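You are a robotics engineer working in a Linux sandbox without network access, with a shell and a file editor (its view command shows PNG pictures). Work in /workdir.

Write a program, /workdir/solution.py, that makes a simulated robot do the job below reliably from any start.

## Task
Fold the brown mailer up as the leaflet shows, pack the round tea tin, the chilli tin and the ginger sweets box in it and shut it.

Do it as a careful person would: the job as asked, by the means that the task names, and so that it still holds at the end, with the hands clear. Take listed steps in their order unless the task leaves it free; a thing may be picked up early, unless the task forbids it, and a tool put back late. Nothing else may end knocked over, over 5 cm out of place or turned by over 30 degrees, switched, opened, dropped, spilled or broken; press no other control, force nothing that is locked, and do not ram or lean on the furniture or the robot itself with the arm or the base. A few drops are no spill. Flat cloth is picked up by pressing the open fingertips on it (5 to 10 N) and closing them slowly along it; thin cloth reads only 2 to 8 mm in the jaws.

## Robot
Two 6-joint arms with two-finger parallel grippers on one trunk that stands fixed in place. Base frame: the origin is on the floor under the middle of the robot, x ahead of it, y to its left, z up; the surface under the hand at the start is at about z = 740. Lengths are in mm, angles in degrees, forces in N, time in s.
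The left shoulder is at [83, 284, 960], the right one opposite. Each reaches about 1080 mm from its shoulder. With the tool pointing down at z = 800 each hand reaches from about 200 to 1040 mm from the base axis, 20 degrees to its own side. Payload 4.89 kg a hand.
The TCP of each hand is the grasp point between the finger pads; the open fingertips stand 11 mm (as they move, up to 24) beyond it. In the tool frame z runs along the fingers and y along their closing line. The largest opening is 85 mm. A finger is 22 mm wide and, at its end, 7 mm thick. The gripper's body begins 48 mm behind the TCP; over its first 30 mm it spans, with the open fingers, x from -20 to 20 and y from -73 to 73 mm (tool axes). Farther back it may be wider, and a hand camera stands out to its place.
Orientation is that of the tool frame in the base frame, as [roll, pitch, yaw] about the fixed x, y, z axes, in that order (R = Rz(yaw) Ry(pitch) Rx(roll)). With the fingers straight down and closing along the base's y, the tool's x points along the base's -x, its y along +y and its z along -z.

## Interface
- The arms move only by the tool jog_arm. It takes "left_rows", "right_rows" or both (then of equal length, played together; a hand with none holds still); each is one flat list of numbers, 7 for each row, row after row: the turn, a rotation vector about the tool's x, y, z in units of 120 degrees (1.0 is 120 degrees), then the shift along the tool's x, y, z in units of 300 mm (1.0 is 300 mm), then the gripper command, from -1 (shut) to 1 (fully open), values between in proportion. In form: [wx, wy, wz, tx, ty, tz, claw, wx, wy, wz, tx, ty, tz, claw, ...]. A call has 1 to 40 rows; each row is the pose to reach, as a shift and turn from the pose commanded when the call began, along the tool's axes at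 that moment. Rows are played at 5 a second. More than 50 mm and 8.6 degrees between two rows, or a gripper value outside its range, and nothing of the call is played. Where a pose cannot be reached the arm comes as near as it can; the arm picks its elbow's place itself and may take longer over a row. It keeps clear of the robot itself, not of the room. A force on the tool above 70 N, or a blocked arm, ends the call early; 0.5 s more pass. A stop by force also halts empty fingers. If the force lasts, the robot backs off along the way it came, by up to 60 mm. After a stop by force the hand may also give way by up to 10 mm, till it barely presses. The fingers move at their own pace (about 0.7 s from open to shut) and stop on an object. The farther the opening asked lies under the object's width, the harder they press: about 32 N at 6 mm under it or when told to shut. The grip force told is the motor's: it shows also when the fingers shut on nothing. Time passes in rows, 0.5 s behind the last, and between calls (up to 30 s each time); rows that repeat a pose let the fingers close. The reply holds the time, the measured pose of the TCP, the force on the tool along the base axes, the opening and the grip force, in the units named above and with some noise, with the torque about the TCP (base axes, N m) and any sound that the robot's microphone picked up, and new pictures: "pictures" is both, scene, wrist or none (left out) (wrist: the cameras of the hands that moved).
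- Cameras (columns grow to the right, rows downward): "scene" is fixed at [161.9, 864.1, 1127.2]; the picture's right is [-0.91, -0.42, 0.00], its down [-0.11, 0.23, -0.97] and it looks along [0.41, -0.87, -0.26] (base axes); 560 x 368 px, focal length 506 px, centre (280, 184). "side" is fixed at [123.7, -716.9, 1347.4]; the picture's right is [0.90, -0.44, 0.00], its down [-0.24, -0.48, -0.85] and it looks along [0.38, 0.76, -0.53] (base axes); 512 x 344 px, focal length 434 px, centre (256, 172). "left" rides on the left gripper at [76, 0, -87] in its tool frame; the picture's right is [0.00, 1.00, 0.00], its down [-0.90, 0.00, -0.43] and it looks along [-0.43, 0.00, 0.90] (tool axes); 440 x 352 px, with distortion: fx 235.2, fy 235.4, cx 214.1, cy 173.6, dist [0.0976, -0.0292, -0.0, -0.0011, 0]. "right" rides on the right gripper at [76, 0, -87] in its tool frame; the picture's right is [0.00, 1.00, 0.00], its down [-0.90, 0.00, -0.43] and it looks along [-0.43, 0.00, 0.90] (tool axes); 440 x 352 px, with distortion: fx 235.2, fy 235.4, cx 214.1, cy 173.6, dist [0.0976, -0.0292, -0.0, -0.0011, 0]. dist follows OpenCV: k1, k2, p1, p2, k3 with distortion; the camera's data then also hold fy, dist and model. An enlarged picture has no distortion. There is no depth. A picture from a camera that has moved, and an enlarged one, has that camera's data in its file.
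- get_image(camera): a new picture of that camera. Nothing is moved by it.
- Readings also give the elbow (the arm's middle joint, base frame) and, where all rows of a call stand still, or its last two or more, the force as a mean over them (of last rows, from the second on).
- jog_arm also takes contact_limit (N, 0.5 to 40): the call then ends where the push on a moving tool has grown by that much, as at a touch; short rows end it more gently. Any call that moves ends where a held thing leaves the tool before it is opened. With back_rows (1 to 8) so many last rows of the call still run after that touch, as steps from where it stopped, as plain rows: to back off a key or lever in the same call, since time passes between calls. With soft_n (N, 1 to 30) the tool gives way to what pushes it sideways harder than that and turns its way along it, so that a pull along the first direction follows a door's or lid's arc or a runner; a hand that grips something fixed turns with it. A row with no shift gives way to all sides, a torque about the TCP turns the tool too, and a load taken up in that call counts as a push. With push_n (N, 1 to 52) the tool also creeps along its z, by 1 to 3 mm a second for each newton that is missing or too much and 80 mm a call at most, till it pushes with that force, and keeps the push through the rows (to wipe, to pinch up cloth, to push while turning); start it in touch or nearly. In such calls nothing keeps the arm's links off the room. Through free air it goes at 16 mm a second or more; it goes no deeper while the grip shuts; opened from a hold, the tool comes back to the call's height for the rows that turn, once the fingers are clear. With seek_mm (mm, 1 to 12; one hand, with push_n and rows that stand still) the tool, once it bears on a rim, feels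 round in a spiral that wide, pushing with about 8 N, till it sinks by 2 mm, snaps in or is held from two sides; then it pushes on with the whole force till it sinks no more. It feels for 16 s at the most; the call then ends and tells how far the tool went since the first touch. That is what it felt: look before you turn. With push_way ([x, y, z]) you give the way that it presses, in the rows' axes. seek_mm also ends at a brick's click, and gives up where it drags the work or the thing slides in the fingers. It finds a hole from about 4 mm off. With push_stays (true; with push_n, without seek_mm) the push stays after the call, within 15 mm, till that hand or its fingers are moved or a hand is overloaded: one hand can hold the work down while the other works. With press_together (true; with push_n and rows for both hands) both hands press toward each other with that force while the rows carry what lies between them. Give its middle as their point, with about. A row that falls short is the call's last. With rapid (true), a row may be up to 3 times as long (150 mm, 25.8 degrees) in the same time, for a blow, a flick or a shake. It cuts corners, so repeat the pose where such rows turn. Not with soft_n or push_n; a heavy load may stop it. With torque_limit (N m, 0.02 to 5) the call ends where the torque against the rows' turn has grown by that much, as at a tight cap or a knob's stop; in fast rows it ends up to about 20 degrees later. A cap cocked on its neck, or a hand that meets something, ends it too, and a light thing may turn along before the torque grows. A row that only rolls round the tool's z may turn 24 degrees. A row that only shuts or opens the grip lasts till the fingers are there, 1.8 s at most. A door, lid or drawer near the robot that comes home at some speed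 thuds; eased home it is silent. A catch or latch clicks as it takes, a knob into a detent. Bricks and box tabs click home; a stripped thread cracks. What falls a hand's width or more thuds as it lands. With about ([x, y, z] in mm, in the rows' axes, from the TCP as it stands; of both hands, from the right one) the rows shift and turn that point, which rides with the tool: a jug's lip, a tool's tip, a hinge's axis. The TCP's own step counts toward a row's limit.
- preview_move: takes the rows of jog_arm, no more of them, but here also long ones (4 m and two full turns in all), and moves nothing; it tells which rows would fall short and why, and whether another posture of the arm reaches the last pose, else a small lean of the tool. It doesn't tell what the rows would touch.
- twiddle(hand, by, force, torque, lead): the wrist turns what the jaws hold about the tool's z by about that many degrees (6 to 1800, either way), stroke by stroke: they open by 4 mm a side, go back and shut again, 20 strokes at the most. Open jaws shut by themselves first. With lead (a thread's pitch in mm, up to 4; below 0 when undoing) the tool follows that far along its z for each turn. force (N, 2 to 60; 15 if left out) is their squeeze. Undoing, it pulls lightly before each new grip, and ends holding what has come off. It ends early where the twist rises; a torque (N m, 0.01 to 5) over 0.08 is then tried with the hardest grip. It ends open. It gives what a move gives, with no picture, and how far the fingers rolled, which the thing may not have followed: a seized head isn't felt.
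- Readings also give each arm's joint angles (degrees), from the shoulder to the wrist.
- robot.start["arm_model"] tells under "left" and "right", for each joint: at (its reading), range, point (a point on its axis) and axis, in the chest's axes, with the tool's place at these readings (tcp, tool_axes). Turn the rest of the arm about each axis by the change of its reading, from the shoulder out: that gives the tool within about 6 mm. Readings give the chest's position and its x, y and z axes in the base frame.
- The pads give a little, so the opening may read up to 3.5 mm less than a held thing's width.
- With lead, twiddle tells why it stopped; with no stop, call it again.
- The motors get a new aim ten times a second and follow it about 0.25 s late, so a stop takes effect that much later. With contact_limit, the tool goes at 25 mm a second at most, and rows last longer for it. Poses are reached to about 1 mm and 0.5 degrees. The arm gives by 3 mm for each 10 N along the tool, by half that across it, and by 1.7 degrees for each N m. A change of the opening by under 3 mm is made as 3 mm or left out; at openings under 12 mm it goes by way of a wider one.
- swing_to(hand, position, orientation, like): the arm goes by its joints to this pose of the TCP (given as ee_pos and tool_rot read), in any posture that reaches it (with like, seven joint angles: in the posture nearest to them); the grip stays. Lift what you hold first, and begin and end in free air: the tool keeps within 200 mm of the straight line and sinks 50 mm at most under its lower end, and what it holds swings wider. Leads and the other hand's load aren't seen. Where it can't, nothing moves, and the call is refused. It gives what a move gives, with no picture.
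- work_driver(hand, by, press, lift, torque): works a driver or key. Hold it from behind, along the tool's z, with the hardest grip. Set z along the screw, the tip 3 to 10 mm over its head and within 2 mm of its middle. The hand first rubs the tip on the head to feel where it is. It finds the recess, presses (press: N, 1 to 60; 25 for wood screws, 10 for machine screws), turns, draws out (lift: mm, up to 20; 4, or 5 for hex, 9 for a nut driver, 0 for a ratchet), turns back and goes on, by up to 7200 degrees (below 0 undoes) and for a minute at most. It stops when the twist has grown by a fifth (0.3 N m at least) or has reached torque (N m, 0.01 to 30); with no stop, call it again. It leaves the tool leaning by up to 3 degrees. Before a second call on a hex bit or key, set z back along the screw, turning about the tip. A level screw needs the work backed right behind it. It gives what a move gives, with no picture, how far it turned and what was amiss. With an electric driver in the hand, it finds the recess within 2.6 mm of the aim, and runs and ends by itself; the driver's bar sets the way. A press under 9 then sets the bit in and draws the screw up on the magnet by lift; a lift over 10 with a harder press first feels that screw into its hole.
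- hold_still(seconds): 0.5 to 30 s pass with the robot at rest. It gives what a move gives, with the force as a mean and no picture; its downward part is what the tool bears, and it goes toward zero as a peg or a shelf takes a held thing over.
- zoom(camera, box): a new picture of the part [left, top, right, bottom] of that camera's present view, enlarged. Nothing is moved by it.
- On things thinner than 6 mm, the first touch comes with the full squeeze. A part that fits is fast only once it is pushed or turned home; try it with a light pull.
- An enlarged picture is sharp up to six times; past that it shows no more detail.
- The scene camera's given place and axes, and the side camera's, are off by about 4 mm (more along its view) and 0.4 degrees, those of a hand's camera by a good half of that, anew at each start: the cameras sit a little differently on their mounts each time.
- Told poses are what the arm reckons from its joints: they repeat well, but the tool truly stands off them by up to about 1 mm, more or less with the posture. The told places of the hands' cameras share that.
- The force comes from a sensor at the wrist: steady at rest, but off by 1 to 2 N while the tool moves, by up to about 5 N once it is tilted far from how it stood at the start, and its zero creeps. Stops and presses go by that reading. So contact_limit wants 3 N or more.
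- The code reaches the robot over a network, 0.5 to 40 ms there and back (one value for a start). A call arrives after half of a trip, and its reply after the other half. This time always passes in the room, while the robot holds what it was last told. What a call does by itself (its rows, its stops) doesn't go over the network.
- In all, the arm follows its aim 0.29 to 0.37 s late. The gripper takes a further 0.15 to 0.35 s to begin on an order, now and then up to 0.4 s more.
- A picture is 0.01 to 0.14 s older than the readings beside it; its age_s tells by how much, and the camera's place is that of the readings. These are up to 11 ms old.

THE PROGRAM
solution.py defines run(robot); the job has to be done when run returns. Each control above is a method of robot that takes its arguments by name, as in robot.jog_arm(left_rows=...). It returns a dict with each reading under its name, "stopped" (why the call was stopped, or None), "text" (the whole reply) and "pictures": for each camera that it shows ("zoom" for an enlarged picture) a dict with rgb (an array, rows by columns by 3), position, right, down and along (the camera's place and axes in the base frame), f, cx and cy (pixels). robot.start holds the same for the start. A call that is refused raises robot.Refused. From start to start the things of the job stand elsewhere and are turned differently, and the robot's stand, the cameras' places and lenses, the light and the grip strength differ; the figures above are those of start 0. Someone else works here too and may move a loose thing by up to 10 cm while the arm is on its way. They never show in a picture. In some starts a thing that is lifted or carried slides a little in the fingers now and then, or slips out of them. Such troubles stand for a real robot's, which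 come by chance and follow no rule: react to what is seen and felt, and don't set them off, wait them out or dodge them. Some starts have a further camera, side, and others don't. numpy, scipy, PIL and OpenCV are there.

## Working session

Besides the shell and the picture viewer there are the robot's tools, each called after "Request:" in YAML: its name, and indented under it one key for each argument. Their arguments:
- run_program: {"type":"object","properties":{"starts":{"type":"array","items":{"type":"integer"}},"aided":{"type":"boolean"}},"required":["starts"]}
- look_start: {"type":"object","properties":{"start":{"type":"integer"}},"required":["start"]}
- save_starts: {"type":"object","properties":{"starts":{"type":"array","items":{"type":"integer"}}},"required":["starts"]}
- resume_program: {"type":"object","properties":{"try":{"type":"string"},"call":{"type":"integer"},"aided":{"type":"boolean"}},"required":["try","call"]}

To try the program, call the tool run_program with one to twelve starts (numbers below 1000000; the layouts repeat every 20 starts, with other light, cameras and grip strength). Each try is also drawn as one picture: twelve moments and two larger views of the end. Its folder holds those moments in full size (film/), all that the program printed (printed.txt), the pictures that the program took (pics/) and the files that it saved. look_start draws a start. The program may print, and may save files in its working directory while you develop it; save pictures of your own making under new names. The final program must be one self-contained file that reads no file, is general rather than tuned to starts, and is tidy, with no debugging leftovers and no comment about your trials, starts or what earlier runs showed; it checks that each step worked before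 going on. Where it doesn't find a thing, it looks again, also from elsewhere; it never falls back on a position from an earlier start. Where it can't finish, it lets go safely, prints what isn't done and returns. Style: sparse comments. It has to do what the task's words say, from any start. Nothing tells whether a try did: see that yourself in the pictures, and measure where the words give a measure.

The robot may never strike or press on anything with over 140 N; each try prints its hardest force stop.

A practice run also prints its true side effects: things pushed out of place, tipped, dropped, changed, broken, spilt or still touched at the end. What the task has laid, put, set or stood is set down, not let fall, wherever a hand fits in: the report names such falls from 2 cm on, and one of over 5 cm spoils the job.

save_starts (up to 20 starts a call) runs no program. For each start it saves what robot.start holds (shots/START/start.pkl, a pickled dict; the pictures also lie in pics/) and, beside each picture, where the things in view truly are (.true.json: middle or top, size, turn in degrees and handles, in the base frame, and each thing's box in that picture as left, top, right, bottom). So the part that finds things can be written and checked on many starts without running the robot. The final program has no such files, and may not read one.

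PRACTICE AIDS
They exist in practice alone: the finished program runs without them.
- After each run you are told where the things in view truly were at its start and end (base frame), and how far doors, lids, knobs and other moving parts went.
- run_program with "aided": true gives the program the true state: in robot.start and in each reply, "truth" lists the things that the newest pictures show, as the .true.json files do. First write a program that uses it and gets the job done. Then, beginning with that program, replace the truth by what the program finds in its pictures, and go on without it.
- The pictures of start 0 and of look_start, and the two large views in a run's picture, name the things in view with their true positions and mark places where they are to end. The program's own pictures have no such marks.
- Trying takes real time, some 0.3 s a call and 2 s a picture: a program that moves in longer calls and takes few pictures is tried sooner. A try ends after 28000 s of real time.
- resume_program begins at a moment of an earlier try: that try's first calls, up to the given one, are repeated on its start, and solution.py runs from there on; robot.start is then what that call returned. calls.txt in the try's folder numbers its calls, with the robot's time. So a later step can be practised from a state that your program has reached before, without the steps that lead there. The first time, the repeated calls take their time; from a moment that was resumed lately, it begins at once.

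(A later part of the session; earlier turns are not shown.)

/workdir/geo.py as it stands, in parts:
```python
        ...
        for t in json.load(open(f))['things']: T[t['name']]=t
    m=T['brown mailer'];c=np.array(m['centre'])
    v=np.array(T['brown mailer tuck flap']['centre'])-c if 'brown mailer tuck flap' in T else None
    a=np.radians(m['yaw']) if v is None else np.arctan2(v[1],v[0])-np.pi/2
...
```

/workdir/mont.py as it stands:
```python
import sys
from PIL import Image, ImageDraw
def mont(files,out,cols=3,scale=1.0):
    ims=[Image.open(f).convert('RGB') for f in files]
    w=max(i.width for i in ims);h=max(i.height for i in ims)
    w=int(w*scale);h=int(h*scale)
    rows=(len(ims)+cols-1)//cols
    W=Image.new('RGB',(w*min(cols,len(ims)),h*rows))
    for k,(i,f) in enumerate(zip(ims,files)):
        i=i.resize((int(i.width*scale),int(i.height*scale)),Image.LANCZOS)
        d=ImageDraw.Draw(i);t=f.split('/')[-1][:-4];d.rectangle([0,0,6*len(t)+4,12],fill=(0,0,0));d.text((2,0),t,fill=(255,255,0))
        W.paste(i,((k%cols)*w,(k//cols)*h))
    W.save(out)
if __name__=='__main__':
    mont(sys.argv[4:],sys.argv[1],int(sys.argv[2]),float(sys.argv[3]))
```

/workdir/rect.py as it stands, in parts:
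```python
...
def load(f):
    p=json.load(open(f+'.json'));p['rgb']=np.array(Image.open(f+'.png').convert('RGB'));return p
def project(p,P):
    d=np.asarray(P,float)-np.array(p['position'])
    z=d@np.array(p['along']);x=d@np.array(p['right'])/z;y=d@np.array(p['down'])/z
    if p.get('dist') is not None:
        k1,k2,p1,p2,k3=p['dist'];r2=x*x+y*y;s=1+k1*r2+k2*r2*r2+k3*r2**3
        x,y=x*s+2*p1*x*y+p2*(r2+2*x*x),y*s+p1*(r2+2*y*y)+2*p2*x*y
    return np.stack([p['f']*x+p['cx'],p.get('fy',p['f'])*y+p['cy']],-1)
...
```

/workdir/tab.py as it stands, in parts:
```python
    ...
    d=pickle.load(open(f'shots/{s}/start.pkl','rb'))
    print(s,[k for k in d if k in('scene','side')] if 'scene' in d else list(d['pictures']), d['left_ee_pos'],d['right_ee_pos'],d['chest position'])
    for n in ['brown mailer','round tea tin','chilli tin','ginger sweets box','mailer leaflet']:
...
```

View /workdir/v/m.png

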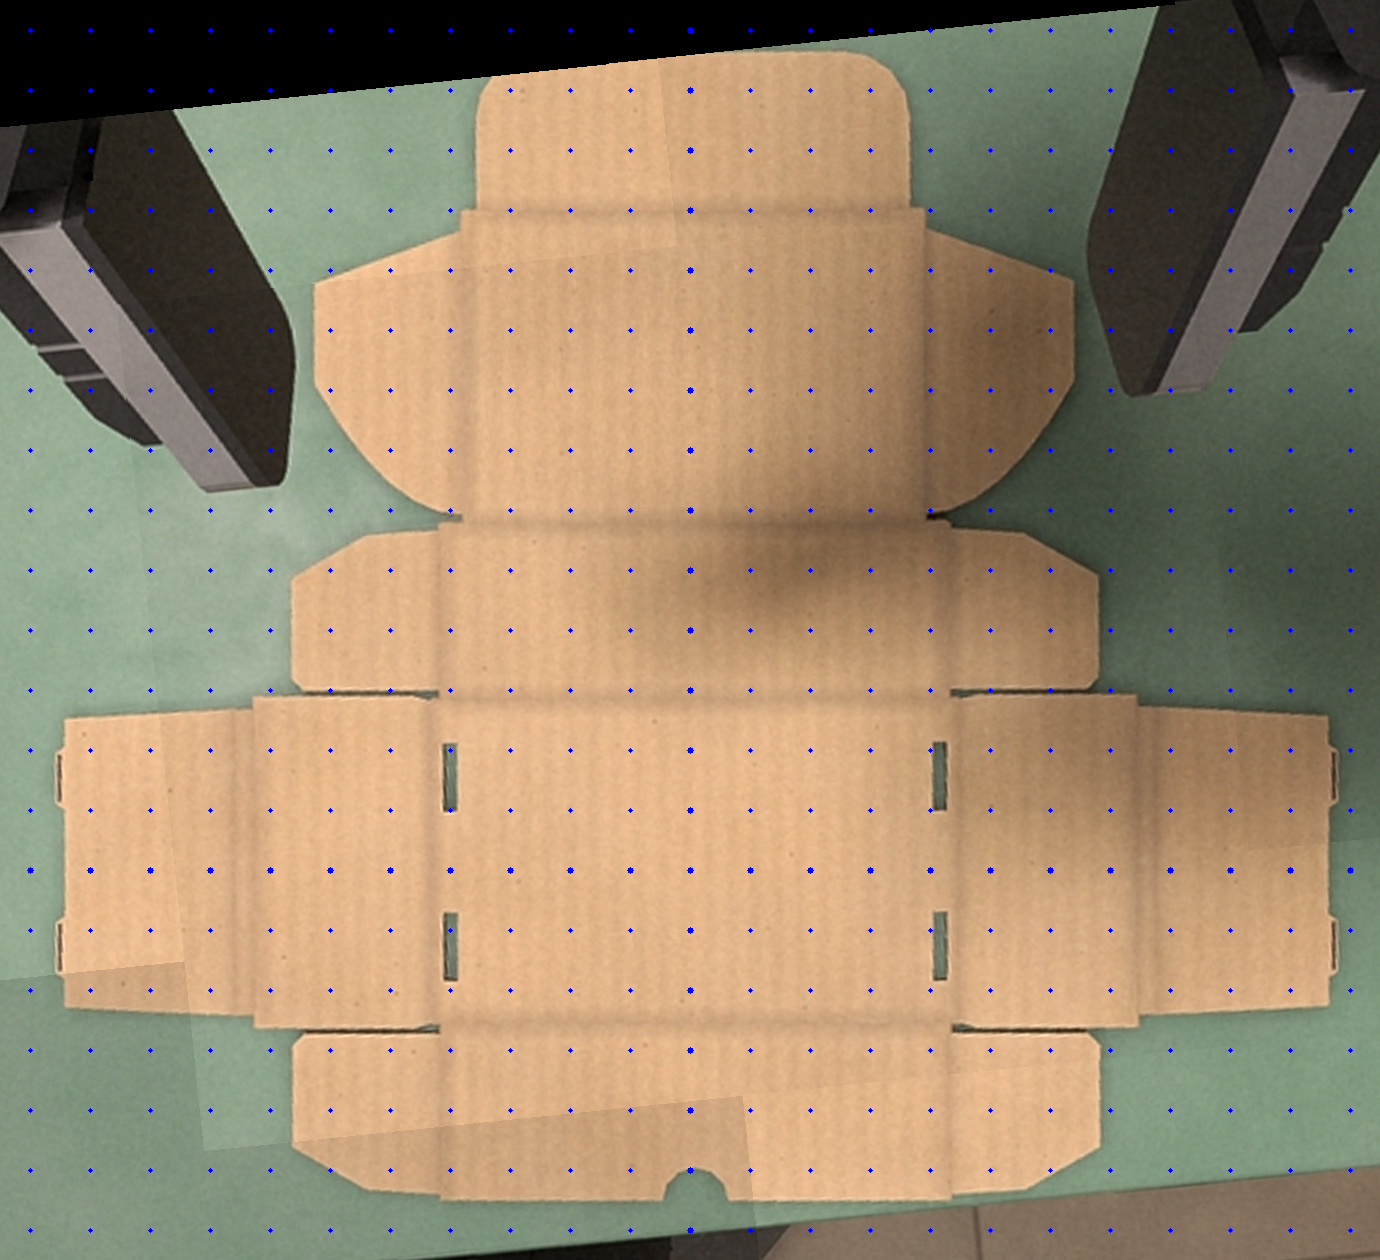

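```bash
cd /workdir; cat > lib.py <<'E'
import numpy as np, pickle, time, json, os
from scipy.spatial.transform import Rotation as Rot
from PIL import Image
np.set_printoptions(precision=1, suppress=True, linewidth=200)
A = lambda *v: np.array(v, float)
def rx(a): return Rot.from_euler('x', a, degrees=True).as_matrix()
def ry(a): return Rot.from_euler('y', a, degrees=True).as_matrix()
def rz(a): return Rot.from_euler('z', a, degrees=True).as_matrix()
def sind(a): return np.sin(np.radians(a))
def cosd(a): return np.cos(np.radians(a))
def tool(cam, lean=0, tilt=0):
    """Fingers down, camera toward azimuth cam, then the body leant by tilt toward azimuth lean."""
    return rz(lean) @ ry(tilt) @ rz(cam - lean) @ np.diag([1., -1, -1])
def reach(w):
    return 11 + np.sqrt(57.5**2 - (37 - (85 - w) / 2)**2) - 44
class P:
    def __init__(s, p, R, w): s.p, s.R, s.w = np.array(p, float), np.array(R, float), float(w)
    def __add__(s, d): return P(s.p + d, s.R, s.w)
    def open(s, w): return P(s.p, s.R, w)
    def tip(s, x=0, y=0, z=0): return s.p + s.R @ A(x, y, reach(s.w) + z)
def at(p, R, w=0, x=0, y=0, z=0):
    return P(np.array(p, float) - R @ A(x, y, reach(w) + z), R, w)
def mix(a, b, t):
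    v = Rot.from_matrix(a.R.T @ b.R).as_rotvec()
    return P(a.p + (b.p - a.p) * t, a.R @ Rot.from_rotvec(v * t).as_matrix(), a.w + (b.w - a.w) * t)
def nrows(a, b, v, om):
    return int(np.ceil(max(np.linalg.norm(b.p - a.p) / v, np.degrees(Rot.from_matrix(a.R.T @ b.R).magnitude()) / om, 1e-3)))
class Bot:
    def __init__(s, robot):
        s.robot = robot; s.r = robot.start; s.cmd = {}; s.n = 0
        s.c, s.M = np.zeros(3), np.eye(3)
        for h in ('left', 'right'): s.sync(h); s.cmd[h].w = min(85, max(0, s.r[h + '_opening']))
    def setframe(s, c, yaw): s.c, s.M, s.yaw = A(c[0], c[1], 740), rz(yaw), yaw
    def meas(s, h): return P(s.r[h + '_ee_pos'], Rot.from_euler('xyz', s.r[h + '_tool_rot'], degrees=True).as_matrix(), s.r[h + '_opening'])
    def sync(s, h):
        w = s.cmd[h].w if h in s.cmd else 85
        s.cmd[h] = s.meas(h).open(w)
    def W(s, q): return P(s.c + s.M @ q.p, s.M @ q.R, q.w)
    def Lc(s, q): return P(s.M.T @ (q.p - s.c), s.M.T @ q.R, q.w)
    def now(s, h): return s.Lc(s.cmd[h])
    def real(s, h): return s.Lc(s.meas(h))
    def force(s, h): return s.M.T @ np.array(s.r[h + '_force'])
    def rows(s, h, seq):
        c = s.cmd[h]; out = []
        for q in seq:
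            out += list(Rot.from_matrix(c.R.T @ q.R).as_rotvec(degrees=True) / 120) + list(c.R.T @ (q.p - c.p) / 300) + [min(1, max(-1, q.w / 42.5 - 1))]
        return [float(x) for x in out]
    def go(s, left=None, right=None, v=30, om=7, **kw):
        ways = {h: [s.W(q) for q in (w if isinstance(w, list) else [w])] for h, w in (('left', left), ('right', right)) if w is not None}
        n = max(len(w) for w in ways.values())
        seq = {h: [] for h in ways}; last = {h: s.cmd[h] for h in ways}
        for i in range(n):
            nxt = {h: w[min(i, len(w) - 1)] for h, w in ways.items()}
            k = max(nrows(last[h], nxt[h], v, om) for h in ways)
            for h in ways: seq[h] += [mix(last[h], nxt[h], j / k) for j in range(1, k + 1)]
            last = nxt
        n = len(next(iter(seq.values())))
        for i in range(0, n, 40):
            s.r = s.robot.jog_arm(**{h + '_rows': s.rows(h, q[i:i + 40]) for h, q in seq.items()}, **kw); s.n += 1
            for h in seq: s.cmd[h] = seq[h][i:i + 40][-1]
            extra = [l for l in s.r['text'].split('\n') if not l.startswith(('time', 'left_', 'right_', 'chest', 'left joints', 'right joints'))]
            if extra or s.r['stopped']: print('  [%d]' % s.n, s.r['stopped'], extra)
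            if s.r['stopped']:
                for h in seq: s.sync(h)
                return False
        return True
    def wait(s, t=0.5): s.r = s.robot.hold_still(seconds=t); s.n += 1
    def show(s, tag=''):
        print('[%d] %.1fs %s' % (s.n, s.r['time'], tag), *['| %s tip %s err %s F %s w %.1f' % (h[0], s.real(h).tip(), s.real(h).p - s.now(h).p, s.force(h), s.r[h + '_opening']) for h in ('left', 'right')])
    def campose(s, cam):
        if cam in ('left', 'right'):
            q = s.meas(cam); ax = lambda *v: q.R @ A(*v)
            return dict(position=q.p + ax(76, 0, -87), right=ax(0, 1, 0), down=ax(-.9028, 0, -.4301), along=ax(-.4301, 0, .9028), f=235, cx=214, cy=174, size=(440, 352))
        p = s.fixed[cam]; return p
    def snap(s, cam, tag, p=(0, 0, 30), size=300):
        c = s.campose(cam); d = s.c + s.M @ A(*p) - c['position']; z = d @ c['along']
        u, v = c['f'] * d @ c['right'] / z + c['cx'], c['f'] * d @ c['down'] / z + c['cy']
        Wd, Ht = c['size']; a = min(Wd / 2, c['f'] * size / z / 2); b = a * Ht / Wd
        u = min(max(u, a), Wd - a); v = min(max(v, b), Ht - b)
        r = s.robot.zoom(camera=cam, box=[int(u - a), int(v - b), int(u + a), int(v + b)]); s.n += 1
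        os.makedirs('s', exist_ok=True)
        Image.fromarray(r['pictures']['zoom']['rgb']).save('s/%03d_%s_%s.png' % (s.n, tag, cam))
        s.truth = {t['name']: t for t in r.get('truth', [])}
        o = []
        for k, t in sorted(s.truth.items()):
            if 'now' in t: o.append('%s %.0f' % (k[13:].replace('right ', 'R').replace('left ', 'L').replace(' wall', '').replace('wall ', ''), t['now']))
            elif k == 'brown mailer': o.insert(0, 'box %s yaw %.0f tilt %s' % (s.M.T @ (A(*t['centre']) - s.c), t['yaw'] - s.yaw, t['tilt']))
        print('   <%d %s>' % (s.n, tag), ', '.join(o))
        return r
def setup(robot, start):
    b = Bot(robot)
    d = pickle.load(open('/workdir/shots/%d/start.pkl' % start, 'rb'))
    b.fixed = {k: dict(p, size=p['rgb'].shape[1::-1]) for k, p in d['pictures'].items() if k in ('scene', 'side')}
    T = {}
    for k in d['pictures']:
        for t in json.load(open('/workdir/shots/%d/pics/000_%s.true.json' % (start, k)))['things']: T[t['name']] = t
    c = A(*T['brown mailer']['centre']); v = A(*T['brown mailer tuck flap']['centre']) - c
    b.setframe(c, np.degrees(np.arctan2(v[1], v[0])) - 90); b.T = T
    return b
E
cat > solution.py <<'E'
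def run(robot):
    g = {}
    exec(open('/workdir/lib.py').read(), g)
    src = open('/workdir/exp.py').read()
    open('exp.py', 'w').write(src)
    exec(compile(src, 'exp.py', 'exec'), g)
    g['run'](robot)
E
cat > exp.py <<'E'
def run(robot):
    b = setup(robot, 1)
    t0 = time.time()
    cam = b.M.T @ (b.fixed['scene']['position'] - b.c)
    p = A(0, 100, 170)
    az = np.degrees(np.arctan2(cam[1] - p[1], cam[0] - p[0])); print(az)
    tilt = np.degrees(np.arctan2(cam[2] - p[2]-60, np.hypot(*(cam - p)[:2])))
    out = []
    for c, w in ((az - 90, 85), (az - 90, 0), (az - 180, 0), (az - 180, 40), (az - 180, 85)):
        b.go(right=[P(p, tool(c, az, -tilt), w)] * 4)
        b.show()
        r = b.snap('scene', 'hand', p + A(0, 0, 50), 330)
        out.append((r['pictures']['zoom'], b.meas('right').p, b.meas('right').R))
    pickle.dump(out, open('hand.pkl', 'wb'))
    print(time.time() - t0)
E
```

```text
(no output)
```

Request:
run_program:
  starts: [1]
  aided: true

```text
start 1: the program ran to its end; ended at 14 s after 10 calls; force stops 0; side effects: none; picture: runs/003_start1/film.png
truly, at the start (base frame, mm): brown mailer middle [326.0, -143.0, 741.0], turned -96.0 degrees; round tea tin middle [383.0, 135.0, 751.0], turned 86.0 degrees; brown mailer inside top [330.0, -144.0, 743.0], turned -96.0 degrees; chilli tin middle [463.0, 154.0, 752.0], turned 150.0 degrees; ginger sweets box middle [562.0, 127.0, 750.0], turned -12.0 degrees; mailer leaflet middle [766.0, -160.0, 873.0], turned -94.0 degrees; brown mailer right lid wing middle [482.0, -258.0, 741.0], turned to 0.0 degrees (shut 90.0, open 0.0); brown mailer tuck flap middle [568.0, -167.0, 741.0], turned to -0.0 degrees (shut 90.0, open 0.0); brown mailer lid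 middle [491.0, -159.0, 741.0], turned to -0.0 degrees (shut 90.0, open 0.0); brown mailer right back ear middle [397.0, -259.0, 741.0], turned to 0.0 degrees (shut 90.0, open 0.0); brown mailer back wall middle [409.0, -151.0, 741.0], turned to -0.0 degrees (shut 90.0, open 0.0); brown mailer left lid wing middle [501.0, -61.0, 741.0], turned to 0.0 degrees (shut 90.0, open 0.0); brown mailer right outer wall middle [315.0, -261.0, 741.0], turned to -0.0 degrees (shut 90.0, open 0.0); brown mailer right wall top middle [311.0, -294.0, 741.0], turned to 0.0 degrees (shut 90.0, open 0.0); brown mailer right inner wall middle [308.0, -326.0, 741.0], turned to 0.0 degrees (shut 90.0, open 0.0); brown mailer left back ear middle [418.0, -43.0, 741.0], turned to 0.0 degrees (shut 90.0, open 0.0)
truly, at the end (base frame, mm): brown mailer middle [326.0, -143.0, 741.0], turned -96.0 degrees; round tea tin middle [383.0, 135.0, 751.0], turned 86.0 degrees; brown mailer inside top [330.0, -144.0, 743.0], turned -96.0 degrees; chilli tin middle [463.0, 154.0, 752.0], turned 150.0 degrees; ginger sweets box middle [562.0, 127.0, 750.0], turned -12.0 degrees; brown mailer back wall middle [409.0, -151.0, 741.0], turned to -0.0 degrees (shut 90.0, open 0.0); brown mailer lid middle [491.0, -159.0, 741.0], turned to -0.0 degrees (shut 90.0, open 0.0); brown mailer left back ear middle [418.0, -43.0, 741.0], turned to 0.0 degrees (shut 90.0, open 0.0); brown mailer right back ear middle [397.0, -259.0, 741.0], turned to 0.0 degrees (shut 90.0, open 0.0); brown mailer left lid wing middle [501.0, -61.0, 741.0], turned to 0.0 degrees (shut 90.0, open 0.0); brown mailer right lid wing middle [482.0, -258.0, 741.0], turned to 0.0 degrees (shut 90.0, open 0.0); brown mailer tuck flap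 middle [568.0, -167.0, 741.0], turned to -0.0 degrees (shut 90.0, open 0.0); brown mailer left outer wall middle [337.0, -26.0, 741.0], turned to -0.0 degrees (shut 90.0, open 0.0); brown mailer right outer wall middle [315.0, -261.0, 741.0], turned to -0.0 degrees (shut 90.0, open 0.0); brown mailer left wall top middle [340.0, 7.0, 741.0], turned to 0.0 degrees (shut 90.0, open 0.0); brown mailer right wall top middle [311.0, -294.0, 741.0], turned to 0.0 degrees (shut 90.0, open 0.0)
truly, parts that move: brown mailer right lid wing turns from 90 (shut) to 0 (open) degrees: 0 at the start, 0 to 0 on the way, 0 at the end; brown mailer tuck flap turns from 90 (shut) to 0 (open) degrees: -0 at the start, -0 to -0 on the way, -0 at the end; brown mailer lid turns from 90 (shut) to 0 (open) degrees: -0 at the start, -0 to -0 on the way, -0 at the end; brown mailer right back ear turns from 90 (shut) to 0 (open) degrees: 0 at the start, 0 to 0 on the way, 0 at the end; brown mailer back wall turns from 90 (shut) to 0 (open) degrees: -0 at the start, -0 to -0 on the way, -0 at the end; brown mailer left lid wing turns from 90 (shut) to 0 (open) degrees: 0 at the start, 0 to 0 on the way, 0 at the end; brown mailer right outer wall turns from 90 (shut) to 0 (open) degrees: -0 at the start, -0 to -0 on the way, -0 at the end; brown mailer right wall top turns from 90 (shut) to 0 (open) degrees: 0 at the start, 0 to 0 on the way, 0 at the end
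-8.664067989444545
[1] 3.1s  | l tip [-459.2  252.6  331.3] err [-0.1 -0.1  0. ] F [ 0.  -0.2 -0.1] w 85.2 | r tip [  1.8  99.7 159.7] err [-0.3  0.1  0.4] F [ 0.2 -0.6  1.6] w 85.2
   <2 hand> box [0. 0. 1.] yaw -0 tilt 0, back -0, Lback ear 0, Llid wing 0, Louter -0, Ltop 0, lid -0, Rback ear 0, Rlid wing 0, Router -0, Rtop 0, tuck flap -0
[3] 5.8s  | l tip [-459.1  252.7  331.3] err [0. 0. 0.] F [-0.1 -0.  -0.1] w 85.2 | r tip [  4.3  99.4 146.7] err [-0.3  0.1  0.5] F [ 0.  -0.5  1.5] w 0.0
   <4 hand> box [0. 0. 1.] yaw -0 tilt 0, back -0, Lback ear 0, Llid wing 0, Louter -0, Ltop 0, lid -0, Rback ear 0, Rlid wing 0, Router -0, Rtop 0, tuck flap -0
[5] 9.8s  | l tip [-459.1  252.7  331.3] err [0. 0. 0.] F [ 0.1 -0.1 -0.2] w 85.2 | r tip [  4.5  99.2 146.6] err [-0.3 -0.   0.4] F [ 0.4 -0.3  0.1] w 0.0
   <6 hand> box [0. 0. 1.] yaw -0 tilt 0, back -0, Lback ear 0, Llid wing 0, Louter -0, Ltop 0, lid -0, Rback ear 0, Rlid wing 0, Router -0, Rtop 0, tuck flap -0
[7] 12.0s  | l tip [-459.1  252.7  331.3] err [0. 0. 0.] F [ 0.1  0.1 -0.2] w 85.2 | r tip [  4.2  99.2 148.2] err [-0.3 -0.   0.4] F [ 0.3 -0.5  0. ] w 40.0
   <8 hand> box [0. 0. 1.] yaw -0 tilt 0, back -0, Lback ear 0, Llid wing 0, Louter -0, Ltop 0, lid -0, Rback ear 0, Rlid wing 0, Router -0, Rtop 0, tuck flap -0
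[9] 14.4s  | l tip [-459.1  252.7  331.3] err [0. 0. 0.] F [-0.1 -0.2 -0.2] w 85.2 | r tip [  1.9  99.6 159.7] err [-0.3 -0.   0.4] F [ 0.2 -0.5  0. ] w 85.2
   <10 hand> box [0. 0. 1.] yaw -0 tilt 0, back -0, Lback ear 0, Llid wing 0, Louter -0, Ltop 0, lid -0, Rback ear 0, Rlid wing 0, Router -0, Rtop 0, tuck flap -0
5.940214157104492
```

```bash
cd /workdir; cat > h.py <<'E'
import pickle,numpy as np,cv2
from rect import project
from PIL import Image
o=pickle.load(open('runs/003_start1/hand.pkl','rb'))
ims=[]
for i,(pic,p,R) in enumerate(o):
    if i==3: continue
    s=2
    U,Z=np.meshgrid(np.arange(-110,130,1/s),np.arange(-190,40,1/s))
    ax=0 if abs(R[:,0]@pic['along'])<abs(R[:,1]@pic['along']) else 1
    Pw=p+U[...,None]*R[:,ax]+Z[...,None]*R[:,2]
    uv=(project(pic,Pw)-.5).astype(np.float32)
    im=cv2.remap(pic['rgb'],uv[...,0],uv[...,1],cv2.INTER_CUBIC)
    im=(255*(im/255.)**.55).astype(np.uint8)
    im=cv2.resize(im,None,fx=1.5,fy=1.5,interpolation=cv2.INTER_CUBIC)
    for u in range(-100,130,20):
        for z in range(-180,40,20):
            cv2.circle(im,((u+110)*3,(z+190)*3),2 if u or z else 4,(255,0,0),-1)
    ims.append(im)
Image.fromarray(np.vstack([np.hstack(ims[:2]),np.hstack(ims[2:])])).save('v/m.png')
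E
python3 h.py
```

```text
(no output)
```

View /workdir/v/m.png

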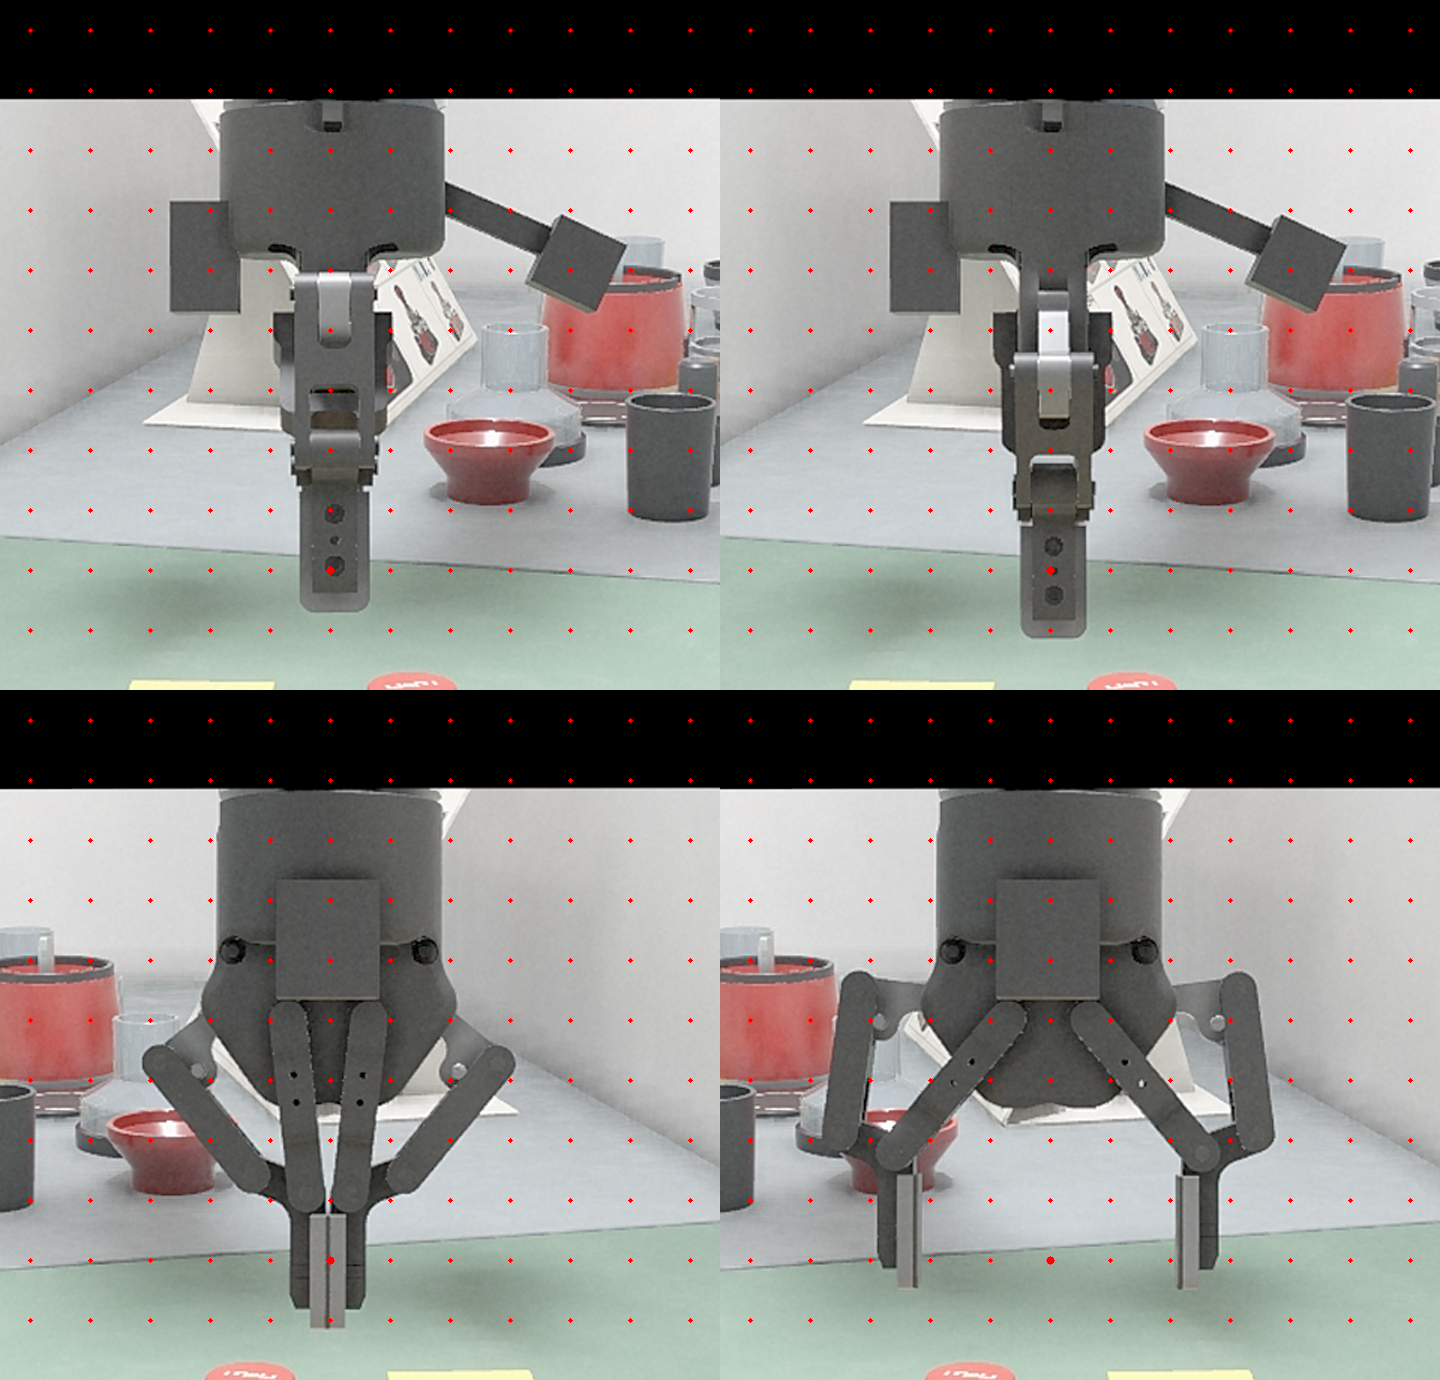

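```bash
cd /workdir; cat > exp.py <<'E'
def run(robot):
    b = setup(robot, 1)
    t0 = time.time()
    RL = tool(180, 180, 35); RR = tool(-90)
    H = lambda z: at((-50, 25, z), RL, 0, x=11)
    F = lambda y, z: at((50, y, z), RR, 0, x=-11)
    b.go(left=[H(150), H(15)], right=[F(-120, 150), F(-120, 12)]); b.show()
    b.go(left=H(-5), v=2, contact_limit=4); b.show('L touch')
    b.go(left=b.now('left') + A(0, 0, -2.5)); b.show('L press')
    b.go(right=F(-120, -5), v=2, contact_limit=3); b.show('R touch')
    b.wait(); b.show()
    b.go(right=F(-120, 0.7)); b.show()
    for y in (-114, -113, -112.3, -111.6):
        b.go(right=[F(y, 0.7)] * 3); b.show('y %s' % y)
    def arc(a, r=57.8): return F(-54 - r * cosd(a) - 1.3 * sind(a), 0.7 + r * sind(a) - 5 * sind(a))
    b.snap('scene', 'a0', (50, -80, 20), 200)
    for a0, a1 in ((0, 10), (10, 20), (20, 40), (40, 60)):
        b.go(right=[arc(a) for a in np.linspace(a0, a1, 6)] + [arc(a1)] * 2); b.show('a %s' % a1)
        b.snap('scene', 'a%d' % a1, (50, -80, 20), 200)
    b.go(right=[F(-120, 45), F(-125, 80)]); b.show()
    b.snap('scene', 'rel', (50, -80, 20), 200)
    b.wait(10)
    b.snap('scene', 'rel', (50, -80, 20), 200)
    print(time.time() - t0)
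E
```

```text
(no output)
```

Request:
run_program:
  starts: [1]
  aided: true

```text
start 1: the program ran to its end; ended at 39 s after 23 calls; force stops 0; side effects: parcel is still touched; picture: runs/004_start1/film.png
truly, at the start (base frame, mm): brown mailer middle [326.0, -143.0, 741.0], turned -96.0 degrees; round tea tin middle [383.0, 135.0, 751.0], turned 86.0 degrees; brown mailer inside top [330.0, -144.0, 743.0], turned -96.0 degrees; chilli tin middle [463.0, 154.0, 752.0], turned 150.0 degrees; ginger sweets box middle [562.0, 127.0, 750.0], turned -12.0 degrees; mailer leaflet middle [766.0, -160.0, 873.0], turned -94.0 degrees; brown mailer right lid wing middle [482.0, -258.0, 741.0], turned to 0.0 degrees (shut 90.0, open 0.0); brown mailer tuck flap middle [568.0, -167.0, 741.0], turned to -0.0 degrees (shut 90.0, open 0.0); brown mailer lid middle [491.0, -159.0, 741.0], turned to -0.0 degrees (shut 90.0, open 0.0); brown mailer right back ear middle [397.0, -259.0, 741.0], turned to 0.0 degrees (shut 90.0, open 0.0); brown mailer back wall middle [409.0, -151.0, 741.0], turned to -0.0 degrees (shut 90.0, open 0.0); brown mailer left lid wing middle [501.0, -61.0, 741.0], turned to 0.0 degrees (shut 90.0, open 0.0); brown mailer right outer wall middle [315.0, -261.0, 741.0], turned to -0.0 degrees (shut 90.0, open 0.0); brown mailer right wall top middle [311.0, -294.0, 741.0], turned to 0.0 degrees (shut 90.0, open 0.0); brown mailer right inner wall middle [308.0, -326.0, 741.0], turned to 0.0 degrees (shut 90.0, open 0.0); brown mailer left back ear middle [418.0, -43.0, 741.0], turned to 0.0 degrees (shut 90.0, open 0.0)
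truly, at the end (base frame, mm): brown mailer middle [326.0, -144.0, 741.0], turned -96.0 degrees; round tea tin middle [383.0, 135.0, 751.0], turned 86.0 degrees; brown mailer inside top [330.0, -144.0, 743.0], turned -96.0 degrees; chilli tin middle [463.0, 154.0, 752.0], turned 150.0 degrees; ginger sweets box middle [562.0, 127.0, 750.0], turned -12.0 degrees; brown mailer left outer wall middle [337.0, -26.0, 741.0], turned to 0.0 degrees (shut 90.0, open 0.0); brown mailer left back ear middle [418.0, -43.0, 741.0], turned to 0.0 degrees (shut 90.0, open 0.0); brown mailer back wall middle [409.0, -152.0, 741.0], turned to 0.0 degrees (shut 90.0, open 0.0); brown mailer left wall top middle [340.0, 7.0, 742.0], turned to -0.0 degrees (shut 90.0, open 0.0); brown mailer left front ear middle [255.0, -27.0, 741.0], turned to 0.0 degrees (shut 90.0, open 0.0); brown mailer front wall middle [243.0, -136.0, 742.0], turned to 0.0 degrees (shut 90.0, open 0.0); brown mailer left inner wall middle [344.0, 39.0, 742.0], turned to -0.0 degrees (shut 90.0, open 0.0); brown mailer right front ear middle [234.0, -244.0, 742.0], turned to -0.0 degrees (shut 90.0, open 0.0); brown mailer left lid wing middle [501.0, -61.0, 741.0], turned to 0.0 degrees (shut 90.0, open 0.0); brown mailer lid middle [491.0, -159.0, 742.0], turned to -0.0 degrees (shut 90.0, open 0.0); brown mailer right back ear middle [397.0, -260.0, 742.0], turned to 0.0 degrees (shut 90.0, open 0.0)
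truly, parts that move: brown mailer right lid wing turns from 90 (shut) to 0 (open) degrees: 0 at the start, 0 to 0 on the way, 0 at the end; brown mailer tuck flap turns from 90 (shut) to 0 (open) degrees: -0 at the start, -0 to -0 on the way, -0 at the end; brown mailer lid turns from 90 (shut) to 0 (open) degrees: -0 at the start, -0 to -0 on the way, -0 at the end; brown mailer right back ear turns from 90 (shut) to 0 (open) degrees: 0 at the start, 0 to 0 on the way, 0 at the end; brown mailer back wall turns from 90 (shut) to 0 (open) degrees: -0 at the start, -0 to -0 on the way, 0 at the end; brown mailer left lid wing turns from 90 (shut) to 0 (open) degrees: 0 at the start, 0 to 0 on the way, 0 at the end; brown mailer right outer wall turns from 90 (shut) to 0 (open) degrees: -0 at the start, -0 to -0 on the way, 0 at the end; brown mailer right wall top turns from 90 (shut) to 0 (open) degrees: 0 at the start, 0 to 0 on the way, 0 at the end
-0.5] w 0.0
[8] 14.6s y -113 | l tip [-40.8  24.8   8.6] err [0.  0.  2.3] F [-1.5  2.1  6.6] w 0.0 | r tip [  50.2 -124.6    8.8] err [ 0.2 -0.6  8.1] F [ 0.  -1.2 -0.1] w 0.0
[9] 15.8s y -112.3 | l tip [-40.8  24.8   8.6] err [0.  0.  2.3] F [-1.6  2.   6.8] w 0.0 | r tip [  50.4 -123.7    9.1] err [ 0.4 -0.4  8.4] F [ 0.3 -0.8 -0.2] w 0.0
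[10] 17.1s y -111.6 | l tip [-40.8  24.8   8.6] err [0.  0.  2.3] F [-1.5  2.1  6.9] w 0.0 | r tip [  50.4 -122.7    9.1] err [ 0.4 -0.1  8.4] F [-0.2 -1.6 -0.4] w 0.0
   <11 a0> box [1.  0.1 1. ] yaw -0 tilt 0, back 0, front 0, Lback ear 0, Lfront ear 0, Linner -0, Llid wing 0, Louter 0, Ltop -0, lid -0, Rfront ear -0, Router 0
[12] 19.5s a 10 | l tip [-40.8  24.8   8.6] err [0.  0.  2.3] F [-1.6  2.3  7.1] w 0.0 | r tip [  49.9 -123.    18.8] err [-0.1 -0.8  8.9] F [-0.1  0.2 -0.3] w 0.0
   <13 a10> box [1.  0.1 1. ] yaw -0 tilt 0, back 0, front 0, Lback ear 0, Lfront ear 0, Linner -0, Llid wing 0, Louter 0, Ltop -0, lid -0, Rfront ear -0, Router 0
[14] 21.9s a 20 | l tip [-40.8  24.8   8.6] err [0.  0.  2.3] F [-1.4  2.   6.8] w 0.0 | r tip [  49.7 -119.9   27.2] err [-0.3 -0.1  8.4] F [-0.3 -0.1  0.3] w 0.0
   <15 a20> box [1.  0.1 1. ] yaw -0 tilt 0, back 0, front 0, Lback ear 0, Lfront ear 0, Linner -0, Llid wing 0, Louter 0, Ltop -0, lid -0, Rfront ear -0, Router 0
[16] 24.3s a 40 | l tip [-40.8  24.8   8.6] err [0.  0.  2.3] F [-1.5  2.2  6.6] w 0.0 | r tip [  50.3 -110.9   43.5] err [ 0.3 -0.8  8.8] F [-0.   0.2  0.4] w 0.0
   <17 a40> box [1.  0.1 1. ] yaw -0 tilt 0, back 0, front 0, Lback ear 0, Lfront ear 0, Linner -0, Llid wing 0, Louter 0, Ltop -0, lid -0, Rfront ear -0, Router 0
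[18] 26.8s a 60 | l tip [-40.8  24.8   8.6] err [0.  0.  2.3] F [-1.3  2.1  6.8] w 0.0 | r tip [ 50.5 -95.6  55.3] err [ 0.5 -0.6  8.8] F [-0.2 -0.5  0.2] w 0.0
   <19 a60> box [1.  0.1 1. ] yaw -0 tilt 0, back 0, front 0, Lback ear 0, Lfront ear 0, Linner -0, Llid wing 0, Louter 0, Ltop -0, lid -0, Rfront ear -0, Router 0
[20] 28.4s  | l tip [-40.9  24.9   8.5] err [-0.   0.1  2.2] F [-2.   2.5  6.8] w 0.0 | r tip [  50.  -136.6   88.7] err [ 0.  -0.6  8.7] F [ 1.2 -0.8 -0.4] w 0.0
   <21 rel> box [1.  0.1 1. ] yaw -0 tilt 0, back 0, front 0, Lback ear 0, Lfront ear 0, Linner -0, Llid wing 0, Louter 0, Ltop -0, lid -0, Rback ear 0, Rfront ear -0
   <23 rel> box [1.  0.1 1. ] yaw -0 tilt 0, back 0, front 0, Lback ear 0, Lfront ear 0, Linner -0, Llid wing 0, Louter 0, Ltop -0, lid -0, Rback ear 0, Rfront ear -0
24.188803911209106
```

```bash
cd /workdir; head -12 runs/004_start1/printed.txt; python3 mont.py v/m.png 3 0.9 runs/004_start1/s/011* runs/004_start1/s/017* runs/004_start1/film/03*
```

```text
[1] 5.3s  | l tip [-40.7  24.9  21.5] err [ 0.3 -0.1  0.1] F [-1.7  3.4  2.3] w 0.0 | r tip [  49.4 -131.8   11.8] err [-0.7 -0.8 -0.2] F [-0.6 -0.5  0. ] w 0.0
  [2] stopped in row 9 (left hand): the force on the tool changed by as much as was asked; the commanded pose now lies on the row's line, as far along as the tool got ["stopped in row 9 (left hand): the force on the tool changed by as much as was asked; the commanded pose now lies on the row's line, as far along as the tool got"]
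[2] 7.6s L touch | l tip [-40.9  24.8   8.8] err [0. 0. 0.] F [-1.4  2.7  2.6] w 0.0 | r tip [  49.8 -131.5   11.9] err [-0.2 -0.5 -0.1] F [ 0.4 -0.8  0.1] w 0.0
[3] 8.4s L press | l tip [-40.8  24.8   8.6] err [0.  0.  2.3] F [-1.5  2.   7. ] w 0.0 | r tip [  49.8 -131.5   12. ] err [-0.2 -0.5 -0. ] F [ 0.2 -0.8  0.1] w 0.0
  [4] None ["right hand out of reach, approached as far as the arm can: row 6 (row 6: the arm would meet the robot's body; short by 3.0 mm and 0.0 degrees)"]
[4] 10.2s R touch | l tip [-40.8  24.8   8.6] err [0.  0.  2.3] F [-1.3  2.   6.8] w 0.0 | r tip [  49.8 -131.5    3.9] err [-0.2 -0.5  8.9] F [ 0.7 -0.2  0.8] w 0.0
[5] 11.3s  | l tip [-40.8  24.8   8.6] err [0.  0.  2.3] F [-1.5  1.9  7.1] w 0.0 | r tip [  49.8 -131.5    3.9] err [-0.2 -0.5  8.9] F [ 0.2 -0.3  0.8] w 0.0
[6] 12.1s  | l tip [-40.8  24.8   8.6] err [0.  0.  2.3] F [-1.7  2.3  7.1] w 0.0 | r tip [  49.7 -131.6    9.2] err [-0.3 -0.6  8.5] F [ 0.5 -1.  -0.3] w 0.0
[7] 13.3s y -114 | l tip [-40.8  24.8   8.6] err [0.  0.  2.3] F [-1.5  2.2  7. ] w 0.0 | r tip [  49.8 -125.5    8.9] err [-0.2 -0.5  8.2] F [ 0.3 -0.6 -0.5] w 0.0
[8] 14.6s y -113 | l tip [-40.8  24.8   8.6] err [0.  0.  2.3] F [-1.5  2.1  6.6] w 0.0 | r tip [  50.2 -124.6    8.8] err [ 0.2 -0.6  8.1] F [ 0.  -1.2 -0.1] w 0.0
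[9] 15.8s y -112.3 | l tip [-40.8  24.8   8.6] err [0.  0.  2.3] F [-1.6  2.   6.8] w 0.0 | r tip [  50.4 -123.7    9.1] err [ 0.4 -0.4  8.4] F [ 0.3 -0.8 -0.2] w 0.0
[10] 17.1s y -111.6 | l tip [-40.8  24.8   8.6] err [0.  0.  2.3] F [-1.5  2.1  6.9] w 0.0 | r tip [  50.4 -122.7    9.1] err [ 0.4 -0.1  8.4] F [-0.2 -1.6 -0.4] w 0.0
```

View /workdir/v/m.png

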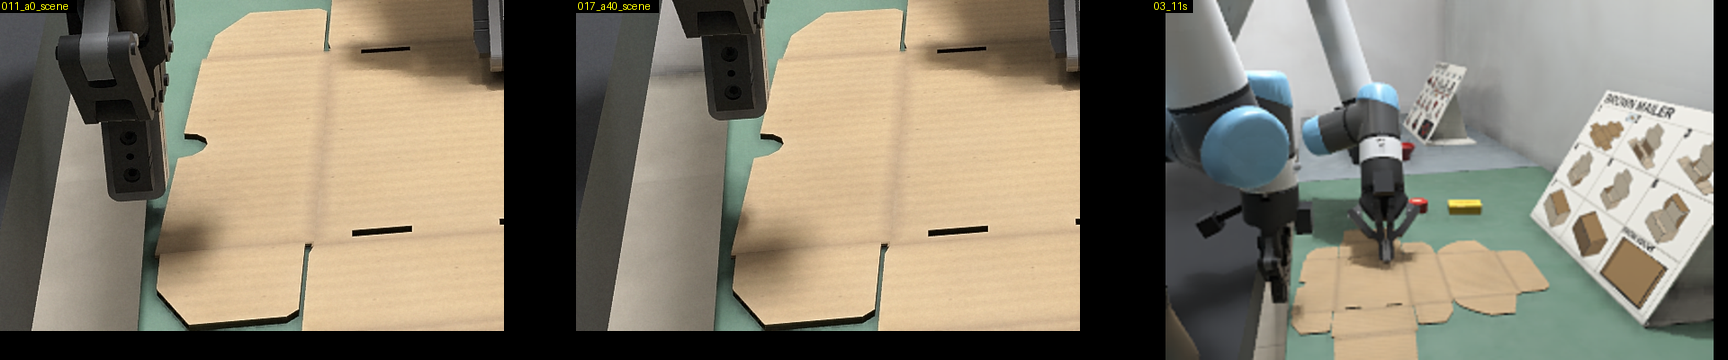

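```bash
cd /workdir; python3 - <<'E'
s=open('lib.py').read()
s=s.replace("""            if extra or s.r['stopped']: print('  [%d]' % s.n, s.r['stopped'], extra)
            if s.r['stopped']:
""","""            if extra or s.r['stopped']: print('  [%d]' % s.n, [e.split('; the commanded')[0] for e in extra] or s.r['stopped'])
            if s.r['stopped'] or 'out of reach' in s.r['text']:
""")
s=s.replace("A = lambda","""_log = open('log.txt', 'a') if '__file__' not in globals() else None
if _log:
    import builtins
    def print(*a): builtins.print(*a, file=_log, flush=True)
A = lambda""",1)
s=s.replace("""    def show(s, tag=''):
        print('[%d] %.1fs %s' % (s.n, s.r['time'], tag), *['| %s tip %s err %s F %s w %.1f' % (h[0], s.real(h).tip(), s.real(h).p - s.now(h).p, s.force(h), s.r[h + '_opening']) for h in ('left', 'right')])""","""    def show(s, tag='', hands='lr'):
        print('[%d] %s' % (s.n, tag), *['| %s %s e%s F%s w%.0f' % (h[0], s.real(h).tip(), s.real(h).p - s.now(h).p, s.force(h), s.r[h + '_opening']) for h in ('left', 'right') if h[0] in hands])""")
s=s.replace("print('   <%d %s>' % (s.n, tag), ', '.join(o))","print('   <%d %s>' % (s.n, tag), ', '.join(x for x in o if not x.endswith((' 0', ' -0')) or x.startswith('box')))")
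s=s.replace("np.set_printoptions(precision=1, suppress=True, linewidth=200)","np.set_printoptions(precision=1, suppress=True, linewidth=200, formatter={'float': lambda x: '%.1f' % x})")
open('lib.py','w').write(s)
s=open('exp.py').read().replace('setup(robot, 1)','setup(robot, 18)').replace("'scene'","'side'")
open('exp.py','w').write(s)
E
cat > L <<'E'
#!/bin/bash
d=$(ls -d /workdir/runs/* | tail -1); echo $d; cat $d/log.txt
E
cat > M <<'E'
#!/bin/bash
# M cols scale [patterns]
d=$(ls -d /workdir/runs/* | tail -1); c=$1; s=$2; shift; shift
if [ $# = 0 ]; then f=$(ls $d/s/*); else f=""; for p in "$@"; do f="$f $(ls $d/s/*$p*)"; done; fi
python3 /workdir/mont.py /workdir/v/m.png $c $s $f
E
chmod +x L M
```

```text
(no output)
```

Request:
run_program:
  starts: [18]
  aided: true

```text
start 18: the program ran to its end; ended at 38 s after 23 calls; force stops 0; side effects: parcel is still touched; picture: runs/005_start18/film.png
truly, at the start (base frame, mm): brown mailer middle [460.0, -147.0, 741.0], turned -88.0 degrees; round tea tin middle [468.0, 153.0, 751.0], turned 128.0 degrees; brown mailer inside top [464.0, -147.0, 743.0], turned -88.0 degrees; chilli tin middle [572.0, 208.0, 752.0], turned 128.0 degrees; ginger sweets box middle [619.0, 106.0, 750.0], turned -68.0 degrees; brown mailer right back ear middle [546.0, -253.0, 741.0], turned to 0.0 degrees (shut 90.0, open 0.0); brown mailer right lid wing middle [629.0, -240.0, 741.0], turned to 0.0 degrees (shut 90.0, open 0.0); brown mailer right outer wall middle [464.0, -265.0, 741.0], turned to -0.0 degrees (shut 90.0, open 0.0); brown mailer right wall top middle [465.0, -298.0, 741.0], turned to 0.0 degrees (shut 90.0, open 0.0); brown mailer right inner wall middle [467.0, -330.0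, 741.0], turned to 0.0 degrees (shut 90.0, open 0.0); brown mailer back wall middle [543.0, -144.0, 741.0], turned to -0.0 degrees (shut 90.0, open 0.0); brown mailer lid middle [625.0, -141.0, 741.0], turned to -0.0 degrees (shut 90.0, open 0.0); brown mailer right front ear middle [382.0, -259.0, 741.0], turned to -0.0 degrees (shut 90.0, open 0.0); brown mailer tuck flap middle [703.0, -138.0, 741.0], turned to -0.0 degrees (shut 90.0, open 0.0); brown mailer front wall middle [377.0, -150.0, 741.0], turned to 0.0 degrees (shut 90.0, open 0.0); mailer leaflet middle [864.0, -226.0, 873.0], turned -85.0 degrees
truly, at the end (base frame, mm): brown mailer middle [461.0, -147.0, 741.0], turned -88.0 degrees; round tea tin middle [468.0, 153.0, 751.0], turned 128.0 degrees; brown mailer inside top [465.0, -147.0, 743.0], turned -88.0 degrees; chilli tin middle [572.0, 208.0, 752.0], turned 128.0 degrees; ginger sweets box middle [619.0, 106.0, 750.0], turned -68.0 degrees; brown mailer left outer wall middle [456.0, -30.0, 742.0], turned to 0.0 degrees (shut 90.0, open 0.0); brown mailer left back ear middle [539.0, -36.0, 742.0], turned to 0.0 degrees (shut 90.0, open 0.0); brown mailer back wall middle [545.0, -144.0, 741.0], turned to 0.0 degrees (shut 90.0, open 0.0); brown mailer left wall top middle [455.0, 3.0, 742.0], turned to -0.0 degrees (shut 90.0, open 0.0); brown mailer left front ear middle [375.0, -42.0, 742.0], turned to 0.0 degrees (shut 90.0, open 0.0); brown mailer front wall middle [378.0, -151.0, 741.0], turned to 0.0 degrees (shut 90.0, open 0.0); brown mailer right front ear middle [384.0, -259.0, 741.0], turned to -0.0 degrees (shut 90.0, open 0.0); brown mailer left inner wall middle [454.0, 35.0, 742.0], turned to -0.0 degrees (shut 90.0,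 open 0.0); brown mailer left lid wing middle [623.0, -42.0, 742.0], turned to 0.0 degrees (shut 90.0, open 0.0); brown mailer lid middle [627.0, -141.0, 741.0], turned to -0.0 degrees (shut 90.0, open 0.0); brown mailer right back ear middle [548.0, -253.0, 741.0], turned to 0.0 degrees (shut 90.0, open 0.0)
truly, parts that move: brown mailer right back ear turns from 90 (shut) to 0 (open) degrees: 0 at the start, 0 to 0 on the way, 0 at the end; brown mailer right lid wing turns from 90 (shut) to 0 (open) degrees: 0 at the start, 0 to 0 on the way, 0 at the end; brown mailer right outer wall turns from 90 (shut) to 0 (open) degrees: -0 at the start, -0 to -0 on the way, 0 at the end; brown mailer right wall top turns from 90 (shut) to 0 (open) degrees: 0 at the start, 0 to 0 on the way, 0 at the end; brown mailer right inner wall turns from 90 (shut) to 0 (open) degrees: 0 at the start, 0 to 0 on the way, 0 at the end; brown mailer back wall turns from 90 (shut) to 0 (open) degrees: -0 at the start, -0 to -0 on the way, 0 at the end; brown mailer lid turns from 90 (shut) to 0 (open) degrees: -0 at the start, -0 to -0 on the way, -0 at the end; brown mailer right front ear turns from 90 (shut) to 0 (open) degrees: -0 at the start, -0 to -0 on the way, -0 at the end
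```

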